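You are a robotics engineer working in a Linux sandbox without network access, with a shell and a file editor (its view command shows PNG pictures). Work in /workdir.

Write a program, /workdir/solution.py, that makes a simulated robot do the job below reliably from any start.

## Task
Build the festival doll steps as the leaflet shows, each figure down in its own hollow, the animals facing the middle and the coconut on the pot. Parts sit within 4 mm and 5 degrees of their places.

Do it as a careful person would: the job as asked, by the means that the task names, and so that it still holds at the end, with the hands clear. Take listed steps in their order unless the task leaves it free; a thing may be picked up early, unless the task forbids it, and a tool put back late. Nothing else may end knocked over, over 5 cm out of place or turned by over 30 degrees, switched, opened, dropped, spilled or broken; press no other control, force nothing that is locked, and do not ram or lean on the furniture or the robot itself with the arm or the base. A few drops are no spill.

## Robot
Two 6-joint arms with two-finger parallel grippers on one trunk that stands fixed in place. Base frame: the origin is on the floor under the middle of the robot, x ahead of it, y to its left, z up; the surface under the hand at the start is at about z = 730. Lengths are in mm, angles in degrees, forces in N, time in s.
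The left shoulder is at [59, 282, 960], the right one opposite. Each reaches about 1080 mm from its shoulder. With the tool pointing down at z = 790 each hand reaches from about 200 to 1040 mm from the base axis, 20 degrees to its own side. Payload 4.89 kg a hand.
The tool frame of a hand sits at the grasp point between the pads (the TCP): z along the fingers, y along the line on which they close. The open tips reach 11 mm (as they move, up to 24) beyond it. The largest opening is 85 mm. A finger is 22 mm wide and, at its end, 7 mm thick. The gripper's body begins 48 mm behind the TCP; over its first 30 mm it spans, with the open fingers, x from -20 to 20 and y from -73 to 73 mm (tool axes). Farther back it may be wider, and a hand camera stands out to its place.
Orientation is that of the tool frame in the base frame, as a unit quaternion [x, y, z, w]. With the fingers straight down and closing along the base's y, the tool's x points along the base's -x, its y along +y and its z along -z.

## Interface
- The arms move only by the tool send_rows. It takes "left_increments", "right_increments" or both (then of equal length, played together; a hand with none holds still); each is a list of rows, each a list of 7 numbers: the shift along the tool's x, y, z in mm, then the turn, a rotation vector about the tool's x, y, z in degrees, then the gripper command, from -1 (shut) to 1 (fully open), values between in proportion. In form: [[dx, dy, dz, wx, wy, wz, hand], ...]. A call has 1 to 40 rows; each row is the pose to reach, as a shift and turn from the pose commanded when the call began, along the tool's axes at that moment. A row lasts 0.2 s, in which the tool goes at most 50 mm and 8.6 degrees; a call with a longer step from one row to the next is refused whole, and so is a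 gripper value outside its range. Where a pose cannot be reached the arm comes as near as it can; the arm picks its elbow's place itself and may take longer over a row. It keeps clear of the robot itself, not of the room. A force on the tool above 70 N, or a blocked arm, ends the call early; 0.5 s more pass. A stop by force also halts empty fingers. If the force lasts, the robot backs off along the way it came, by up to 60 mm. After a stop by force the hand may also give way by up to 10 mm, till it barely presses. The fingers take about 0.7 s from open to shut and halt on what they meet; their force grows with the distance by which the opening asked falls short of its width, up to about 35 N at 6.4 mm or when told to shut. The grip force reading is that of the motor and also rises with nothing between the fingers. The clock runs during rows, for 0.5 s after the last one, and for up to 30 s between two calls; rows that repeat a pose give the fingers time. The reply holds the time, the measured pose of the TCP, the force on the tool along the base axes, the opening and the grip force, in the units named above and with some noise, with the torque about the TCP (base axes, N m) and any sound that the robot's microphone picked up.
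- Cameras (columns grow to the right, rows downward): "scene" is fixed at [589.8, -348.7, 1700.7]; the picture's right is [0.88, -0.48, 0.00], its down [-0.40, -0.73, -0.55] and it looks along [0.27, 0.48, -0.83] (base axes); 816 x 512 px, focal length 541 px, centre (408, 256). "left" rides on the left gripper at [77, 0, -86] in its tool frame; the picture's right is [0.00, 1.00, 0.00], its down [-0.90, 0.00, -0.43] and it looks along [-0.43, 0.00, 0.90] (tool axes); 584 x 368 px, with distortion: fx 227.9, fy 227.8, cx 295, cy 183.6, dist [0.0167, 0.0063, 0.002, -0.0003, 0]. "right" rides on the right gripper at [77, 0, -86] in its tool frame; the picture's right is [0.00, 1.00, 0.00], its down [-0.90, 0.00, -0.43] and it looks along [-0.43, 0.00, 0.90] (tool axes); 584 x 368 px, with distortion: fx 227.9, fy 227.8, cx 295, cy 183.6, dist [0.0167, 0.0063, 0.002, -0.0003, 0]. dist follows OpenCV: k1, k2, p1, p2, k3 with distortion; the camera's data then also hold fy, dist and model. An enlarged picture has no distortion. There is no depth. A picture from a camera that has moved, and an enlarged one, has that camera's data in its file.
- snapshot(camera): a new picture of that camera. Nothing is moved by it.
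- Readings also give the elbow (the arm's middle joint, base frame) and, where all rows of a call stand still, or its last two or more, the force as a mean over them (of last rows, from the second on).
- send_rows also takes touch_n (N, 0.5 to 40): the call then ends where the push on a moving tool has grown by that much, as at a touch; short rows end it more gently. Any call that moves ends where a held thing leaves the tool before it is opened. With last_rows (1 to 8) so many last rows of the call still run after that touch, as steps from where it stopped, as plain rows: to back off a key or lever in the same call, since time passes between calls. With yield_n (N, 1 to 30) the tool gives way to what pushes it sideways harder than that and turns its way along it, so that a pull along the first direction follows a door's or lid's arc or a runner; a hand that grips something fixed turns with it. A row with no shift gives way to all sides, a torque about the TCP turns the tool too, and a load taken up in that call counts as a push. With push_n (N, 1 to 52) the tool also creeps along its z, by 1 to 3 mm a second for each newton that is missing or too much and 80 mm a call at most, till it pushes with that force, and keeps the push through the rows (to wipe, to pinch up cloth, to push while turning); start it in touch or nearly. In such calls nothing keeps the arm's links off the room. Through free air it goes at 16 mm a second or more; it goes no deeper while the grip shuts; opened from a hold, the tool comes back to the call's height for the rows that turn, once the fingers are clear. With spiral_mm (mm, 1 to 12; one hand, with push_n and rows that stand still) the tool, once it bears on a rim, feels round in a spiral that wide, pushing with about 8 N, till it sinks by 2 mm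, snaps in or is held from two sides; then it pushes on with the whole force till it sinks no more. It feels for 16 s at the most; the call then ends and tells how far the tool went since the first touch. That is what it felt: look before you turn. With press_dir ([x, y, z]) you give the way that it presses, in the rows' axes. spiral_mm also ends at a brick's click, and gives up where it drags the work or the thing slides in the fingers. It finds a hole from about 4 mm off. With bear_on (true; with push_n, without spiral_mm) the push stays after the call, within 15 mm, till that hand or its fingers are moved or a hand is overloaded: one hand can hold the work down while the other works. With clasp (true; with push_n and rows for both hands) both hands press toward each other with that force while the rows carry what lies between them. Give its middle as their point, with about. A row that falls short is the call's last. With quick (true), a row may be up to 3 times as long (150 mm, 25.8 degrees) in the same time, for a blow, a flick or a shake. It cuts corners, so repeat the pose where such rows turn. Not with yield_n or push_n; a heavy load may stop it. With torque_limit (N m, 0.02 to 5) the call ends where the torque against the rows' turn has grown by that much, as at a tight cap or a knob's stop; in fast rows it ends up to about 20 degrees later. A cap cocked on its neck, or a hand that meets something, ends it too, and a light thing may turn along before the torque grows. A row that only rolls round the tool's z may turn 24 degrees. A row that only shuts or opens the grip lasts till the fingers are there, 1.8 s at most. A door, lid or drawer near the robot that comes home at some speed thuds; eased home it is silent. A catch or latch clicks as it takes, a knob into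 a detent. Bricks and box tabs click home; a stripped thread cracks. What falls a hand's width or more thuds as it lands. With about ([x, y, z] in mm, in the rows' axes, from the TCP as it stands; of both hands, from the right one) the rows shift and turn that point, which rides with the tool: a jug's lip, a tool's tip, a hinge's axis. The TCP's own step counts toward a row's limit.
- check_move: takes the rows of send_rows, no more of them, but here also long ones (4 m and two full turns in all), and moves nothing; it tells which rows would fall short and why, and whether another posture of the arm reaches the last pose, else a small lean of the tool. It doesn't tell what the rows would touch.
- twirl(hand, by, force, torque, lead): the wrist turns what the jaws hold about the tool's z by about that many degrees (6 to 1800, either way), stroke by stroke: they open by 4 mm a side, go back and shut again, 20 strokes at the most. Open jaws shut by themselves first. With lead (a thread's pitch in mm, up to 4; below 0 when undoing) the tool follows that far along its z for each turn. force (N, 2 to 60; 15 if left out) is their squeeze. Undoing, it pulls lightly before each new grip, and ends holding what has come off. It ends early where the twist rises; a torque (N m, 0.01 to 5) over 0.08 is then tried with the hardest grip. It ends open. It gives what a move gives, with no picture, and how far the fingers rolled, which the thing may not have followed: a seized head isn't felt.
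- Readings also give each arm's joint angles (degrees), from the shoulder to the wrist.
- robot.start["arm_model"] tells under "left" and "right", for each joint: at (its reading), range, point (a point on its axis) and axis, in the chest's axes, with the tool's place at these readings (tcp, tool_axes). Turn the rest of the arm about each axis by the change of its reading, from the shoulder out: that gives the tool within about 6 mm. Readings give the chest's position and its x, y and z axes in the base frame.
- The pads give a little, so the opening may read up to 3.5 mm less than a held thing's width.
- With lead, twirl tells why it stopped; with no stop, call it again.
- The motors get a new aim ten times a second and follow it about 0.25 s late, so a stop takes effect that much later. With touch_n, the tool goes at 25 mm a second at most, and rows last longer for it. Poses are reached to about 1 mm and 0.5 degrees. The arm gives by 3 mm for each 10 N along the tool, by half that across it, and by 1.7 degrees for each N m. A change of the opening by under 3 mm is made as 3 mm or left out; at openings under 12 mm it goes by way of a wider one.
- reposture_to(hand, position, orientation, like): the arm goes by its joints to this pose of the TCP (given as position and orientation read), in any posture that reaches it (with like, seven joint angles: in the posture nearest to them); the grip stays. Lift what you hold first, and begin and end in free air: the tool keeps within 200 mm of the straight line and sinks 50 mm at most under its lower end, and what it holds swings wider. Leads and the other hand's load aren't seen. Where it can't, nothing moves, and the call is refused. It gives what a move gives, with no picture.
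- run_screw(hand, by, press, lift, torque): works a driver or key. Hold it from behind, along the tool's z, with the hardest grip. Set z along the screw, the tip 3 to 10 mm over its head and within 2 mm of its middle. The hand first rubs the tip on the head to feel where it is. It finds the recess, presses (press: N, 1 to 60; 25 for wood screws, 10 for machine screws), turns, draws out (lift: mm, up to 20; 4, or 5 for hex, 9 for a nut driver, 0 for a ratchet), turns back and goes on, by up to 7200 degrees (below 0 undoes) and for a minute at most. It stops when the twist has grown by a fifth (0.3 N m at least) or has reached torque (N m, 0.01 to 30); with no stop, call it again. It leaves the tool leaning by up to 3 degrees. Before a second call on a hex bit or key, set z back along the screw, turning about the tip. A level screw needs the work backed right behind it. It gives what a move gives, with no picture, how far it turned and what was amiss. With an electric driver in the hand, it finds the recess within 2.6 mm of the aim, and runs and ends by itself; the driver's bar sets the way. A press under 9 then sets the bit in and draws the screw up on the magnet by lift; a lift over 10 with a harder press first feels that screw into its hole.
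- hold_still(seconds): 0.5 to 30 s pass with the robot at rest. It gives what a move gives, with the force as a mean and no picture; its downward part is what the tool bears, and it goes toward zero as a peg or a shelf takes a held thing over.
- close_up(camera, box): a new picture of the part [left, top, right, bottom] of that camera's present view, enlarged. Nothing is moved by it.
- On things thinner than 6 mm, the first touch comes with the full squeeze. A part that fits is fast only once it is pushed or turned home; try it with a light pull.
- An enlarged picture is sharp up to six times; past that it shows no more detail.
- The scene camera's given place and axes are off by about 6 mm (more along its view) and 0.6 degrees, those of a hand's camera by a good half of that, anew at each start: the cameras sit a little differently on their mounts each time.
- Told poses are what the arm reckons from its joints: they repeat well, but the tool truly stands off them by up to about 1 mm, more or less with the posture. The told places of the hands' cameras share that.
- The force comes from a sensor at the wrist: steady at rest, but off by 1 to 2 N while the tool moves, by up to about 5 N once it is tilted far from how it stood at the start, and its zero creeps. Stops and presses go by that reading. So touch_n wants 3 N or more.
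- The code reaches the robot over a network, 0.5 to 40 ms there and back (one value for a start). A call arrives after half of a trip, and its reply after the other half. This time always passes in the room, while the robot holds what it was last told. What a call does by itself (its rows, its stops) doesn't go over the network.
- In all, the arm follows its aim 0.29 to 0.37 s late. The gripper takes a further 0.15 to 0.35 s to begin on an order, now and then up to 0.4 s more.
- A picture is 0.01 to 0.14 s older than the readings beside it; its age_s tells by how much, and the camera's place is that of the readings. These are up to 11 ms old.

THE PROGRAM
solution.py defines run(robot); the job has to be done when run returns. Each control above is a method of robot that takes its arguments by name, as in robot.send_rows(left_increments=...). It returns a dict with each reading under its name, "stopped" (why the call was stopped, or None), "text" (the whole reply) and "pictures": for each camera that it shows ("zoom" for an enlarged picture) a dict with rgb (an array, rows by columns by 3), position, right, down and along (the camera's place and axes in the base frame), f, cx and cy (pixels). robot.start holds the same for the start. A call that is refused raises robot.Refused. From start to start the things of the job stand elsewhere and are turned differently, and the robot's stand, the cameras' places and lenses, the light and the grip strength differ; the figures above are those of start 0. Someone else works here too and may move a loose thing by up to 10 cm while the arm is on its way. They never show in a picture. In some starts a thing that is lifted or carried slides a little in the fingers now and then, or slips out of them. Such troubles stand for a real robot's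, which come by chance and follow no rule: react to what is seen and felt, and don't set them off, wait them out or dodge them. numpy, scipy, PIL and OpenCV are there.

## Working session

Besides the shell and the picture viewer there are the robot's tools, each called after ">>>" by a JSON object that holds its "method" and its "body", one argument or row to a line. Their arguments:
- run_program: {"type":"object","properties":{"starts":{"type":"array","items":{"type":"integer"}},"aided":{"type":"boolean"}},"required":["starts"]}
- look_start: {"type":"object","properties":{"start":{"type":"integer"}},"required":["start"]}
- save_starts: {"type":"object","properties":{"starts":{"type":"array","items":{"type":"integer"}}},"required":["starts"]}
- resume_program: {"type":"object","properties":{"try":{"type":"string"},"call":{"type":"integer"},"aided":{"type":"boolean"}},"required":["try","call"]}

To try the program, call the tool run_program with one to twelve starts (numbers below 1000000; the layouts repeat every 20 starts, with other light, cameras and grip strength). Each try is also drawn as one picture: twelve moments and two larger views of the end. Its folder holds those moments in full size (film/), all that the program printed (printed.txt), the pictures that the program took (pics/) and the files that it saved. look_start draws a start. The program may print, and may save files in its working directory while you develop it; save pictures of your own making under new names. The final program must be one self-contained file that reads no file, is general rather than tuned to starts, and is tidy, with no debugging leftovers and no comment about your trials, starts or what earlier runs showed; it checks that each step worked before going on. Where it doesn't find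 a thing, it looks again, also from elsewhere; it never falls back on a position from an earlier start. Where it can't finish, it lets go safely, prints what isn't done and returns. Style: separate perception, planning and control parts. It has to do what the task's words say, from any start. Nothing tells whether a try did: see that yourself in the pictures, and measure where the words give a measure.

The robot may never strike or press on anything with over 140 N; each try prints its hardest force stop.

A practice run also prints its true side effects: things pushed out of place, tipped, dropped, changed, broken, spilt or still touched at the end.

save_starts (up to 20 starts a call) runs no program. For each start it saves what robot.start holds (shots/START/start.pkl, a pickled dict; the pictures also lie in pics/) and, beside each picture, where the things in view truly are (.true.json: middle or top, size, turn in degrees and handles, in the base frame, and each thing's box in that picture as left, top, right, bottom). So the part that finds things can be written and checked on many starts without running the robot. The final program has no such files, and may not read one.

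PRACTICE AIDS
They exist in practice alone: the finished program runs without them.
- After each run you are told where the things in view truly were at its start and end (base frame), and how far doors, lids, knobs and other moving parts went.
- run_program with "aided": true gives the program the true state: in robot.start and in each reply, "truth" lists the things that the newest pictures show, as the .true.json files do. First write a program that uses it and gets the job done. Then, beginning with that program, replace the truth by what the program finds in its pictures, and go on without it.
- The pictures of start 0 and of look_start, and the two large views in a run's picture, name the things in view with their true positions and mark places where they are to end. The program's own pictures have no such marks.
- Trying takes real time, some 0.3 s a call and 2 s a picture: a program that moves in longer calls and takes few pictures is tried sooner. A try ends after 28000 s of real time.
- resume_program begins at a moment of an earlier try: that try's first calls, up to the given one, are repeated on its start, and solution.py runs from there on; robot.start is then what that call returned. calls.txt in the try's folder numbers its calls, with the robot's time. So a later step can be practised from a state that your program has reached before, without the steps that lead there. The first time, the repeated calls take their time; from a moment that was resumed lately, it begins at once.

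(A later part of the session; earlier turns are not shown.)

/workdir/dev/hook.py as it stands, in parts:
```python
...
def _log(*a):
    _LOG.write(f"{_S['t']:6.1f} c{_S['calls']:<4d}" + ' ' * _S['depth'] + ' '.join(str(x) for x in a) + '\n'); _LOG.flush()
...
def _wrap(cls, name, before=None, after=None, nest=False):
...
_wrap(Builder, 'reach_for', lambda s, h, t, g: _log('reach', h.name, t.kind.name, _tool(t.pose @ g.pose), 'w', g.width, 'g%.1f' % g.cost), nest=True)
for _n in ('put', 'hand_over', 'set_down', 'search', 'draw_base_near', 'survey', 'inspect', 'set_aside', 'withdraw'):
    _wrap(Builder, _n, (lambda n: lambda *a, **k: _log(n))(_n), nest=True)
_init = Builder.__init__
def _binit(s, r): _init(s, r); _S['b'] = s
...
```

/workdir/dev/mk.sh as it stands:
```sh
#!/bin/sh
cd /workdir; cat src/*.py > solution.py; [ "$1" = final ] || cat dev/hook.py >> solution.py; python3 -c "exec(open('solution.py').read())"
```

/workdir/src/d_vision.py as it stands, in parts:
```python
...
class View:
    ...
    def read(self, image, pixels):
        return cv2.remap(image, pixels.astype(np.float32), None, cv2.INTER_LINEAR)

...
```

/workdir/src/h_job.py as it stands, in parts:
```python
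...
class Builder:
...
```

```bash
cd /workdir && cat src/g_control.py src/h_job.py
```

```text
# =============================================================================
# Control
# =============================================================================

class Trouble(Exception):
    """A step did not go as planned."""


class Lost(Trouble):
    """A thing is not where it was thought to be."""

    def __init__(self, thing, why):
        super().__init__(f"the {thing.kind.name} {why}")
        self.thing = thing


class Hand:
    """Moves one arm and its gripper, and knows what they hold."""

    def __init__(self, robot, name):
        self.robot, self.name, self.arm = robot, name, Arm(name)
        self.opening = FULL_OPENING
        self.load = self.grasp = None
        self.read(robot.start)
        self.aim = self.pose

    @property
    def pads(self):
        """The frame between the pads, with y along the line of closing and z as nearly down as can be."""
        return self.pose @ shift(0, 0, 12) @ turn(Y, np.degrees(np.arctan2(-self.pose[2, 0], -self.pose[2, 2])))

    def read(self, reply):
        self.pose = frame(Rotation.from_quat(reply[f"{self.name}_orientation"]).as_matrix(), reply[f"{self.name}_position"])
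        self.joints = np.delete(reply[f"{self.name}_joint angles"], 2)
        self.width = reply[f"{self.name}_width"]
        if self.load:
            self.load.pose = self.pose @ inverse(self.grasp.pose)

    def send(self, poses, rest=2, **guards):
        """Goes through the poses and rests for so many rows; tells whether nothing stopped it."""
        grip = float(np.clip(2 * self.opening / FULL_OPENING - 1, -1, 1))
        rows = [[*map(float, untwist(inverse(self.aim) @ pose)), grip] for pose in list(poses) + list(poses[-1:]) * rest]
        reply = self.robot.send_rows(**{f"{self.name}_increments": rows}, **guards)
        self.read(reply)
        arrived = not reply["stopped"] and apart(self.pose, poses[-1])[0] < 5
        if arrived:
            self.aim = between(poses[-1], self.pose, 0.35 if rest else 0)
        else:
            way = [between(a, b, share) for a, b in zip([self.aim] + poses, poses) for share in np.linspace(0, 1, 12)]
            nearest = min(way, key=lambda pose: sum(apart(pose, self.pose)))
            self.aim = nearest if max(apart(nearest, self.pose)) < 2 else self.pose
        if self.load and self.width < self.grasp.width - 4:
            self.check_grip()
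        return arrived

    def check_grip(self):
        """Lets the fingers settle, and makes sure that something is still between them."""
        self.read(self.robot.hold_still(seconds=0.8))
        self.grasp.width = self.width
        if self.width < 3:
            thing, self.load = self.load, None
            raise Lost(thing, "slipped out of the fingers")

    def travel(self, corners):
        """Follows straight lines in the joint angles, slowly near their ends."""
        poses = []
        for a, b in zip(corners, corners[1:]):
            fine = self.arm.tool(np.linspace(a, b, 40))
            lengths = [max(distance / 45, angle / 7.7) for distance, angle in map(apart, fine, fine[1:])]
            done = np.r_[0, np.cumsum(lengths)]
            count = int(np.ceil(done[-1] + 1.4))
            speeds = np.minimum(1, 0.45 * (1 + np.minimum(np.arange(count), np.arange(count)[::-1])))
            shares = np.interp(np.cumsum(speeds) / speeds.sum() * done[-1], done, np.linspace(0, 1, 40))
            poses += list(self.arm.tool(a + shares[:, None] * (b - a)))
        while poses:
            count = next((k for k, pose in enumerate(poses[:37]) if apart(self.aim, pose)[1] > 165), min(37, len(poses)))
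            some, poses = poses[:count], poses[count:]
            if not self.send(some, 0 if poses else 2):
                raise Trouble(f"the {self.name} arm was held up on its way")

    def slide(self, *legs, rest=0, **guards):
        """Goes straight to the pose of each leg, by steps of at most its length; tells whether it got there."""
        poses = [self.aim]
        for target, step in legs:
            distance, angle = apart(poses[-1], target)
            count = int(np.clip(np.ceil(max(distance / step, angle / 4)), 1, 24))
            poses += [between(poses[-1], target, (k + 1) / count) for k in range(count)]
        return self.send(poses[1:], rest, **guards)

    def set_opening(self, opening):
        self.opening = opening
        self.send([self.aim], 0)

    def close_on(self, thing, grasp):
        """Shuts the fingers; tells whether they hold something of the right width."""
        self.set_opening(0)
        if not -4.5 < self.width - grasp.width < 2.5:
            return False
        self.load, self.grasp = thing, replace(grasp, width=self.width)
        self.regard(thing.pose)
        return True

    def regard(self, pose):
        """Takes the held thing to be at this pose."""
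        self.load.pose, self.grasp.pose = pose, inverse(pose) @ self.pose

    def let_go(self, gap=RELEASE_GAP):
        """Opens a little and draws the fingers back."""
        self.load = None
        self.set_opening(np.clip(self.width + min(gap + 0.5, self.grasp.play + 0.6), 14, FULL_OPENING))
        self.slide((self.aim @ shift(0, 0, -16), 8), (self.aim @ shift(0, 0, -self.grasp.back), 16), rest=1)


# =============================================================================
# The job
# =============================================================================

PARKED = {"left": shift(480, 520, 1030) @ TOOL_DOWN, "right": shift(480, -440, 1030) @ TOOL_DOWN}
WORK_AREA = {"left": np.array([830.0, 520.0, TABLE_Z]), "right": np.array([830.0, -80.0, TABLE_Z])}
# Places to look from: the azimuth, tilt and roll of the tool.
STATIONS = ((0, 5), (50, 15), (-50, 20), (10, 30, 180))
ALL_SIDES = ((0, 20), (65, 20), (-65, 20), (0, 0, 180))
WATCH_POSTS = ((5, 35), (25, 45), (-20, 40), (5, 25))


class Builder:
    def __init__(self, robot):
        self.world = World()
        self.hands = {name: Hand(robot, name) for name in ("left", "right")}
        self.eyes = Perception(robot, self.hands, self.world)
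        self.planner = Planner(self.hands, self.world)
        self.base_is_near = False

    # ---- getting about -------------------------------------------------------

    def make_room(self, hand):
        """Parks the other hand if it is free; tells whether it moved."""
        other = self.planner.other(hand)
        if other.load or apart(other.pose, PARKED[other.name])[0] < 10:
            return False
        route = self.planner.any_route(other, PARKED[other.name])
        if route:
            other.travel(route)
        return bool(route)

    def go(self, hand, target):
        """Moves a hand through free air, parking the other one if it is in the way."""
        if max(apart(hand.pose, target)) < 1:
            return
        route = self.planner.route(hand, hand.pose, target, ROOMY)
        if route is None:
            self.make_room(hand)
            route = self.planner.any_route(hand, target)
        if route is None:
            raise Trouble(f"the {hand.name} arm has no free way")
        hand.travel(route)

    def face(self, hand, target, distance, azimuth, tilt, roll=0):
        """Brings a hand's camera to look at the target, as nearly as it can from this side of its shoulder."""
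        toward = target - hand.arm.shoulder
        azimuth += np.degrees(np.arctan2(toward[1], toward[0]))
        wishes = [(distance + farther, azimuth + aside, tilt + more, roll)
                  for aside in (0, -20, 20) for farther in (0, 50, 100) for more in (0, 8, 16, 28)]
        pose = self.planner.viewpoint(hand, target, wishes)
        if pose is None:
            return False
        hand.opening = FULL_OPENING
        try:
            self.go(hand, pose)
        except Trouble:
            return False
        return True

    # ---- learning where things are -------------------------------------------

    def circle(self, hand, area, distance, tiles, least):
        """Looks at an area from one side after another, and yields the newest pictures."""
        views = []
        for station in STATIONS:
            if self.face(hand, area[0], distance, *station):
                views.append(self.eyes.look_over(hand.name, area, tiles))
                if len(views) >= least:
                    yield sum(views[-2:], [])

    def find(self, kinds, hand, area, distance, tiles=1, least=1):
        """Finds all things of these kinds that stand in an area."""
        for views in self.circle(hand, area, distance, tiles, least):
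            self.eyes.discover(kinds, views, area)
            if not self.world.missing(kinds):
                return
        raise Trouble("not found: " + ", ".join(kind.name for kind in self.world.missing(kinds)))

    def calibrate(self, hand):
        base = self.world.base
        for stations in (((300, 0, 18, -110), (290, 0, 32, -15), (300, 25, 25, 70), (300, 0, 25, 150)),
                         ((330, 20, 25, 120), (330, -20, 25, 40), (330, 0, 35, -50), (330, 0, 20, -130))):
            views = [self.eyes.look(hand.name, base.corners(15)) for station in stations if self.face(hand, base.middle, *station)]
            if len(views) > 2 and self.eyes.calibrate(hand.name, views):
                return
        raise Trouble(f"the {hand.name} camera could not be calibrated")

    def survey(self):
        world, (left, right) = self.world, self.hands.values()
        self.find([BASE], left, (WORK_AREA["left"] - 270 * Y, 150 * X, 200 * Y), 430)
        self.eyes.discover([LEAFLET], [self.eyes.look("scene")], (WORK_AREA["left"] + 300 * X, 130 * X, 250 * Y))
        for hand, kind in ((left, BOARD_TRAY), (right, FIGURE_TRAY)):
            self.calibrate(hand)
            self.find([kind], hand, (WORK_AREA[hand.name], 200 * X, 200 * Y), 450)
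            tray = world.all(kind)[0]
            top = np.r_[tray.middle[:2], TRAY_Z], 175 * tray.pose[:3, 0], 160 * tray.pose[:3, 1]
            self.find(KEPT_ON[kind], hand, top, 340, 1 if hand is left else 2, 2)
        world.fixtures += [(blocks_shape(8), board.pose @ turn(Z, board.kind.blocks)) for board in world.all(SIDE, APRON, ARCH)]
        world.unexplored = []

    def free_hand(self, point):
        """The empty hand nearest to a point, with the other one out of its way."""
        hand = min((hand for hand in self.hands.values() if not hand.load), key=lambda hand: np.linalg.norm(hand.arm.shoulder - point))
        self.make_room(hand)
        return hand

    def examine(self, thing):
        """Looks at a thing that has turned up from all round, to settle how it lies."""
        hand, kind, middle = self.free_hand(thing.middle), thing.kind, thing.middle
        views = [self.eyes.look(hand.name, thing.corners(35)) for station in ALL_SIDES
                 if self.face(hand, middle, 170 + kind.shape.radius, *station)]
        if len(views) > 1:
            self.world.forget(thing)
            reach = 10 + 0.3 * kind.shape.radius
            self.eyes.discover([kind], views, (middle, reach * X, reach * Y), fallen=True)

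    def search(self, stray):
        """Searches where a lost thing was last, then farther around, and notes what else was disturbed there."""
        world, last = self.world, np.r_[stray.middle[:2], TRAY_Z]
        for middle, reach, distance in [(last, 125, 270), (last, 260, 400)] + [(middle, 280, 420) for middle in WORK_AREA.values()]:
            area = middle, reach * X, reach * Y
            for views in self.circle(self.free_hand(middle), area, distance + stray.kind.shape.radius, 2 if stray.kind.is_figure else 1, 2):
                if stray is world.base:
                    self.eyes.locate_stand(views, area)
                    self.base_is_near = False
                for thing in self.eyes.gone(views, last, 110):
                    world.forget(thing)
                for thing in self.eyes.discover(PARTS, views, area, fallen=True):
                    self.examine(thing)
                if stray not in world.strays:
                    return
        world.strays.remove(stray)
        raise Trouble(f"the {stray.kind.name} could not be found again")

    def inspect(self):
        """Looks the stand over, and frees the places of things that no longer sit right."""
        world = self.world
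        hand = self.free_hand(world.base.middle)
        if not self.face(hand, world.base.middle + 90 * Z, 320, 0, 25):
            return
        for place in world.places:
            if place.thing:
                if not self.eyes.locate_placed(place, [self.eyes.look(hand.name, place.thing.corners(25))]):
                    world.forget(place.thing)
                elif not world.fits(place, place.thing, 1.5):
                    place.thing = None

    # ---- taking and leaving --------------------------------------------------

    def reach_for(self, hand, thing, grasp):
        """Looks at a thing from just behind the grasp, moves in and shuts the fingers on it."""
        self.planner.failures[hand, thing, grasp] += 1
        hand.opening = self.planner.opening_for(hand, thing, grasp)
        back, giver = shift(0, 0, -grasp.back), self.planner.other(hand)
        self.go(hand, thing.pose @ grasp.pose @ back)
        if abs(hand.width - hand.opening) > 3:
            hand.set_opening(hand.opening)
        if not self.eyes.locate(thing, [self.eyes.look(hand.name, thing.corners(14))]):
            if giver.load is not thing:
                raise Lost(thing, "is not where it was")
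            giver.check_grip()
            raise Trouble(f"the {thing.kind.name} does not show in the other hand")
        for neighbour in self.eyes.gone([self.eyes.look(hand.name)], thing.middle, 120):
            raise Lost(neighbour, "is not where it was")
        target = thing.pose @ grasp.pose
        if not self.planner.is_clear(hand, target, thing, hand.opening):
            raise Trouble(f"the {thing.kind.name} cannot be taken as planned")
        hand.slide((target @ shift(0, 0, 4 - grasp.back), 5), (target @ shift(0, 0, -8), 5), (target, 3), touch_n=6)
        if apart(hand.pose, target)[0] > 2.5 or not hand.close_on(thing, grasp):
            hand.set_opening(min(grasp.width + grasp.play, FULL_OPENING))
            hand.slide((hand.aim @ back, 12))
            raise Trouble(f"the {thing.kind.name} was not gripped")
        self.planner.failures[hand, thing, grasp] -= 1

    def pick(self, hand, thing, grasp):
        self.reach_for(hand, thing, grasp)
        hand.slide((shift(0, 0, LIFT) @ hand.aim, 8))

    def bring(self, hand, pose):
        """Carries the held thing to a pose in the air, and looks how it sits in the fingers."""
        self.go(hand, pose @ hand.grasp.pose)
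        if not self.eyes.locate_held(hand, [self.eyes.look(hand.name, hand.load.corners(14))]):
            hand.check_grip()

    def hand_over(self, giver, pose, grasp):
        self.bring(giver, pose)
        self.reach_for(self.planner.other(giver), giver.load, grasp)
        giver.let_go(2 * RELEASE_GAP)

    def set_down(self, hand, pose):
        self.bring(hand, shift(0, 0, LIFT) @ pose)
        hand.slide((shift(0, 0, 8) @ pose @ hand.grasp.pose, 5), (shift(0, 0, -8) @ pose @ hand.grasp.pose, 2), touch_n=3)
        hand.let_go()

    def set_aside(self, hand):
        cost, pose = self.planner.choose_spot(hand, hand.load, hand.grasp)
        if not np.isfinite(cost):
            raise Trouble(f"there is no room to set the {hand.load.kind.name} down")
        self.set_down(hand, pose)

    def draw_base_near(self):
        """Slides the base toward the robot if the arch could not be put on it otherwise."""
        world, hand, grasps = self.world, self.hands["left"], grasps_of(BASE)
        pull = self.planner.base_shift()
        if pull.any():
            self.reach_for(hand, world.base, grasps[np.argmin(self.planner.take_costs(hand, world.base, grasps))])
            hand.slide((shift(*pull) @ hand.aim, 5))
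            hand.let_go()
            for place in world.places:
                if place.thing:
                    place.thing.pose = world.seat(place)
        self.base_is_near = True

    # ---- building ------------------------------------------------------------

    def watch(self, hand, place, attempt):
        """Brings the other hand's camera to look at a place; gives the names of the cameras that see it."""
        watcher = self.planner.other(hand)
        target, distance = (self.world.seat(place)[:3, 3] + 20 * Z, 340) if place.kind.is_figure else (self.world.base.middle + 70 * Z, 440)
        return [hand.name] + [watcher.name] * self.face(watcher, target, distance, *WATCH_POSTS[attempt])

    def measure(self, hand, place, cameras):
        """Looks at the held thing and at its place. Gives how far the thing was from where it was
        thought to be, or infinity if the pictures leave doubt."""
        thing, expected = hand.load, hand.load.pose
        seat = Thing(thing.kind, self.world.nearest_seat(place, thing.pose))
        points = np.vstack([thing.corners(8), seat.corners(30)])
        held, borne = self.eyes.measure(hand, place, [self.eyes.look(camera, points) for camera in cameras])
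        if not held:
            hand.check_grip()
        if len(cameras) > 1 and not borne:
            raise Lost(self.world.bearer(place), "is not where it was")
        return apart(expected, thing.pose)[0] if held and borne else np.inf

    def insert(self, hand, place, slack):
        """Lowers the held thing till it touches; tells whether it got down to its seat, and lifts it again if not."""
        kind, seated = place.kind, self.world.nearest_seat(place, hand.load.pose) @ hand.grasp.pose
        if not self.planner.is_clear(hand, seated, hand.load, hand.width + RELEASE_GAP):
            raise Trouble(f"the {kind.name} has slid too far in the fingers")
        above, rim, below = (shift(0, 0, height) @ seated for height in (kind.entry + 7, kind.entry + 2, -6))
        hand.slide((above, 5), (rim, 2), (below, 2), touch_n=4 if kind.is_figure else 9)
        if hand.pose[2, 3] - seated[2, 3] < slack:
            return True
        hand.slide((above, 8), (shift(*hover_shift(kind, self.world.base.pose)) @ seated, 8), rest=2)
        return False

    def put(self, hand, place, seat):
        """Puts the held thing into its place and checks that it sits there."""
        thing, kind, cameras = hand.load, place.kind, [hand.name]
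        self.go(hand, shift(*hover_shift(kind, self.world.base.pose)) @ seat @ hand.grasp.pose)
        for attempt in range(len(WATCH_POSTS)):
            if attempt or not kind.is_figure or self.measure(hand, place, cameras) > 2.5:
                cameras = self.watch(hand, place, attempt)
                if self.measure(hand, place, cameras) == np.inf:
                    continue
            if self.insert(hand, place, 1.8 + 0.5 * attempt):
                break
        else:
            hand.grasp.setbacks += 1
            self.inspect()
            raise Trouble(f"the {kind.name} does not go into its place")
        hand.let_go()
        place.thing = thing
        if not self.eyes.locate_placed(place, [self.eyes.look(camera, thing.corners(25)) for camera in cameras]):
            raise Lost(thing, "did not stay in its place")
        if not self.world.fits(place, thing):
            place.thing = None
            raise Trouble(f"the {kind.name} does not sit right")

    def fetch(self, place):
        """Picks up a thing for the place, or else one that is in the way."""
        world, planner = self.world, self.planner
        in_the_way = world.crowding(place.kind, world.seat(place), 8)
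        things = [thing for thing in in_the_way if thing.kind is place.kind] or world.loose(place.kind)
        choice = planner.choose_pick(place, things) if set(in_the_way) <= set(things) else planner.choose_clearing(in_the_way)
        if choice is None:
            near = [other for pose in [thing.pose for thing in things] + [world.seat(place)] for other in world.crowding(place.kind, pose, 70)]
            choice = planner.choose_clearing([other for other in dict.fromkeys(near) if other.kind is not place.kind])
        if choice is None:
            raise Trouble(f"no {place.kind.name} can be taken")
        self.pick(*choice)

    def deliver(self, hand, place):
        """Brings the held thing to its place, or first changes the grasp on it."""
        cost, seat = self.planner.choose_seat(hand, place)
        if (burden := cost + 20 * hand.grasp.setbacks) > DETOUR:
            onward, pose, grasp = self.planner.choose_regrasp(hand, hand.load, hand.grasp, self.planner.onward_costs(place, hand.load))
            if onward < burden + hand.grasp.cost:
                return self.hand_over(hand, pose, grasp) if grasp else self.set_down(hand, pose)
        if not np.isfinite(cost):
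            raise Trouble(f"the {place.kind.name} cannot be brought to its place")
        return self.put(hand, place, seat)

    def advance(self, place):
        """Takes the next step toward filling a place."""
        hand = next((hand for hand in self.hands.values() if hand.load), None)
        if self.world.strays:
            self.search(self.world.strays[0])
        elif hand and hand.load.kind is place.kind:
            self.deliver(hand, place)
        elif hand:
            self.set_aside(hand)
        elif not self.base_is_near and self.world.loose(ARCH):
            self.draw_base_near()
        else:
            self.fetch(place)

    def next_place(self, steps):
        """The first empty place that is still worth trying; only figures may be passed over."""
        for place in self.world.places:
            if not place.thing and self.world.bearer(place) and steps[place] < 20:
                return place
            if not place.thing and not place.kind.is_figure:
                return None
        return None

    def build(self):
        self.survey()
        steps = collections.Counter()
        for _ in range(3):
            while place := self.next_place(steps):
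                steps[place] += 1
                try:
                    self.advance(place)
                except Trouble as trouble:
                    print(f"{place.name}: {trouble}")
                    if isinstance(trouble, Lost):
                        self.world.forget(trouble.thing)
            if any(hand.load for hand in self.hands.values()):
                return
            self.inspect()
            if not self.next_place(steps):
                return

    def withdraw(self):
        """Leaves the hands empty and clear of the work."""
        for hand in self.hands.values():
            with contextlib.suppress(Trouble):
                if hand.load:
                    self.set_aside(hand)
            with contextlib.suppress(Trouble):
                if hand.load:
                    hand.slide((shift(0, 0, TABLE_Z - hand.pose[2, 3]) @ hand.aim, 5), touch_n=4)
                    hand.let_go()
            with contextlib.suppress(Trouble):
                self.go(hand, PARKED[hand.name])


def run(robot):
    builder = Builder(robot)
    for phase in (builder.build, builder.withdraw):
        try:
            phase()
        except (Trouble, robot.Refused) as trouble:
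            print(f"Stopped: {trouble}")
    missing = [place.name for place in builder.world.places if not place.thing]
    print("Not done: " + ", ".join(missing) if missing else "The doll steps are built.")
```

```bash
cd /workdir && python3 - <<'E'
s=open('dev/hook.py').read()
s=s.replace("'inspect', 'set_aside', 'withdraw')","'inspect', 'set_aside', 'withdraw', 'examine')")
s=s.replace("_init = Builder.__init__","_wrap(Builder, 'insert', after=lambda r, x, *a, **k: _log('insert', r))\n_init = Builder.__init__")
open('dev/hook.py','w').write(s)
E
dev/mk.sh && cp -r src dev/src_017 && cat dev/t34.py && cat dev/par.sh && cat dev/st.py
```

```text
# mock-robot test of recovery planning: python3 dev/t34.py seed0 seed1 [kind]
exec(open('dev/t15.py').read().split("if __name__")[0])
TR=[]
def send(s,poses,rest=2,**g):
    T=poses[-1]
    if g.get('touch_n') and s.load: T=shift(0,0,6 if s.mode=='put' else 8)@T
    q,ok=s.arm.solve(poses)
    if not ok.all(): TR.append('UNREACH')
    tele(s,T); s.width=s.opening if s.opening else s.want
    if s.load: s.load.pose=s.pose@inverse(s.grasp.pose)
    return True
Hand.send=send; Hand.check_grip=lambda s:None
Perception.look=lambda *a,**k:None; Perception.locate=Perception.locate_held=Perception.locate_placed=lambda *a:True; Perception.gone=lambda *a:[]; Perception.measure=lambda *a:(True,True)
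def wrapb(n,f):
    g=getattr(Builder,n)
    def w(s,*a): f(s,*a); return g(s,*a)
    setattr(Builder,n,w)
def _r(s,h,t,g): h.want=g.width; TR.append(f'{h.name[0]}:{t.kind.name[:3]}{desc(t.pose@g.pose)}/g{g.cost:.0f}')
wrapb('reach_for',_r); wrapb('put',lambda s,h,p,seat:(setattr(h,'mode','put'),TR.append('PUT'+desc(seat@h.grasp.pose)))); wrapb('set_down',lambda s,h,p:(setattr(h,'mode','sd'),TR.append(f'SD{lean(p):.0f}'))); wrapb('hand_over',lambda *a:TR.append('HO'))
_lg=Hand.let_go
def lg(h,*a):
    t=h.load; _lg(h,*a)
    if t.kind.is_figure and lean(t.pose)>20 and t.middle[2]<800: t.pose=shift(*t.middle)@frame(t.pose[:3,:3])@turn(Z,np.random.uniform(-7,7))@frame(t.pose[:3,:3].T)@shift(*-t.middle)@t.pose
Hand.let_go=lg; Builder.inspect=lambda s:None
def scenario(seed,kname=None):
    rng=np.random.default_rng(seed); b=mk(int(rng.integers(20))); W,P=b.world,b.planner
    for h in b.hands.values(): tele(h,PARKED[h.name])
    W.move_stand(shift(*P.base_shift())); b.base_is_near=True
    k=rng.choice([i for i,p in enumerate(W.places) if kname in (None,p.kind.name) or kname=='fig' and p.kind.is_figure]); pl=W.places[k]
    for p in W.places[:k]: t=W.loose(p.kind)[rng.integers(len(W.loose(p.kind)))]; t.pose=W.seat(p); p.thing=t
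    t=W.loose(pl.kind)[0]; a,c=t.middle,W.seat(pl)[:3,3]; W.things.remove(t); relief=W.relief(); room=Room(W.obstacles())
    for _ in range(3000):
        if _%300==0: r=rng.integers(1,len(t.kind.rests)) if rng.random()<.85 else 0
        if not t.kind.is_figure and t.kind is not TREAD: r=[i for i,x in enumerate(t.kind.rests) if x[2,3]<5 and i][rng.integers(2 if t.kind is not APRON else 1)]
        m=a+(c-a)*rng.random()+rng.normal(size=3)*(35+_/30); T=turn(Z,rng.uniform(0,360))@t.kind.rests[r]@turn(Z,rng.uniform(0,360)*(t.kind.fold==0)); T[:2,3]+=m[:2]-carry(T,t.kind.shape.middle)[:2]
        pts=carry(T,t.kind.shape.face_points); z=relief(pts); zc=float(relief(m[None])[0]); T[2,3]+=zc
        if (abs(z-zc)<1).mean()>.8 and room.gaps(pts+(zc+.7)*Z,3).min()>0 and 650<m[0]<1000: break
    else: return None
    t.pose=T; W.things.append(t); others=[x for x in W.loose(pl.kind) if x is not t]
    for x in others: W.things.remove(x)
    return b,pl,t
if __name__=='__main__':
  for seed in range(int(sys.argv[1]),int(sys.argv[2])):
    sc=scenario(seed,(sys.argv+[None])[3])
    if not sc: continue
    b,pl,t=sc; TR.clear(); t0=time.time(); d=f'{seed} {pl.name} {t.middle.round().astype(int)} l{lean(t.pose):.0f}'; n=0
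    for i in range(14):
        if pl.thing or n>2: break
        try: b.advance(pl)
        except Trouble as e: TR.append('!'+str(e).replace('the ','')); n+=1
    print('ok  ' if pl.thing else 'FAIL',d,' '.join(TR),f'{time.time()-t0:.0f}s',flush=True)
#!/bin/sh
# par.sh script a b c [args]
export OMP_NUM_THREADS=1 OPENBLAS_NUM_THREADS=1; s=$1; a=$2; b=$3; c=$4; shift 4
timeout 560 python3 $s $a $b $* > /tmp/a.txt 2>&1 &
timeout 560 python3 $s $b $c $* > /tmp/b.txt 2>&1; wait; cat /tmp/a.txt /tmp/b.txt | cut -c1-200
import sys,glob,re
for r in sorted(glob.glob(f'runs/{sys.argv[1]}*'),key=lambda r:(r[:8],int(r.split('start')[1].split('_')[0]))):
    out=[]; place=''; n=0
    try: L=open(r+'/log.txt').read().split('\n')
    except Exception: continue
    for l in L:
        if 'FILL' in l: place=l.split('FILL ')[1].rsplit(' ',1)[0].replace('left ','L').replace('right ','R').replace(' ','_'); n=0
        if ' measure ' in l:
            h=[float(x) for x in re.search(r'held \[(.*?)\]',l)[1].split()]; d=sum(x*x for x in h[:3])**.5; a=sum(x*x for x in h[3:])**.5; n+=1
            if d>3 or a>3.5 or n>1: out.append(f'{place}:m{n}({d:.0f}mm {a:.0f}d)')
        if 'TROUBLE' in l: out.append(f'{place}:{l.split()[1]}:!'+l.split('TROUBLE ')[1].split(' ',1)[1].replace('the ','').replace(' ','_')[:34])
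        if 'set_down' in l and 'TROUBLE' not in l: out.append(place+':SD')
        if 'hand_over' in l and 'TROUBLE' not in l: out.append(place+':HO')
        if 'STOPPED' in l and 'left the tool' not in l: out.append(place+':STOP '+l.split('STOPPED')[1][:60])
        if 'TEXT' in l: out.append('['+l.split('TEXT')[1].strip()[:30]+']')
        if 'MISSING' in l: out.append(l.split()[1]+':'+l.split('MISSING ')[1].replace("'",''))
    print(r[5:],'@'+place,' '.join(out))
```

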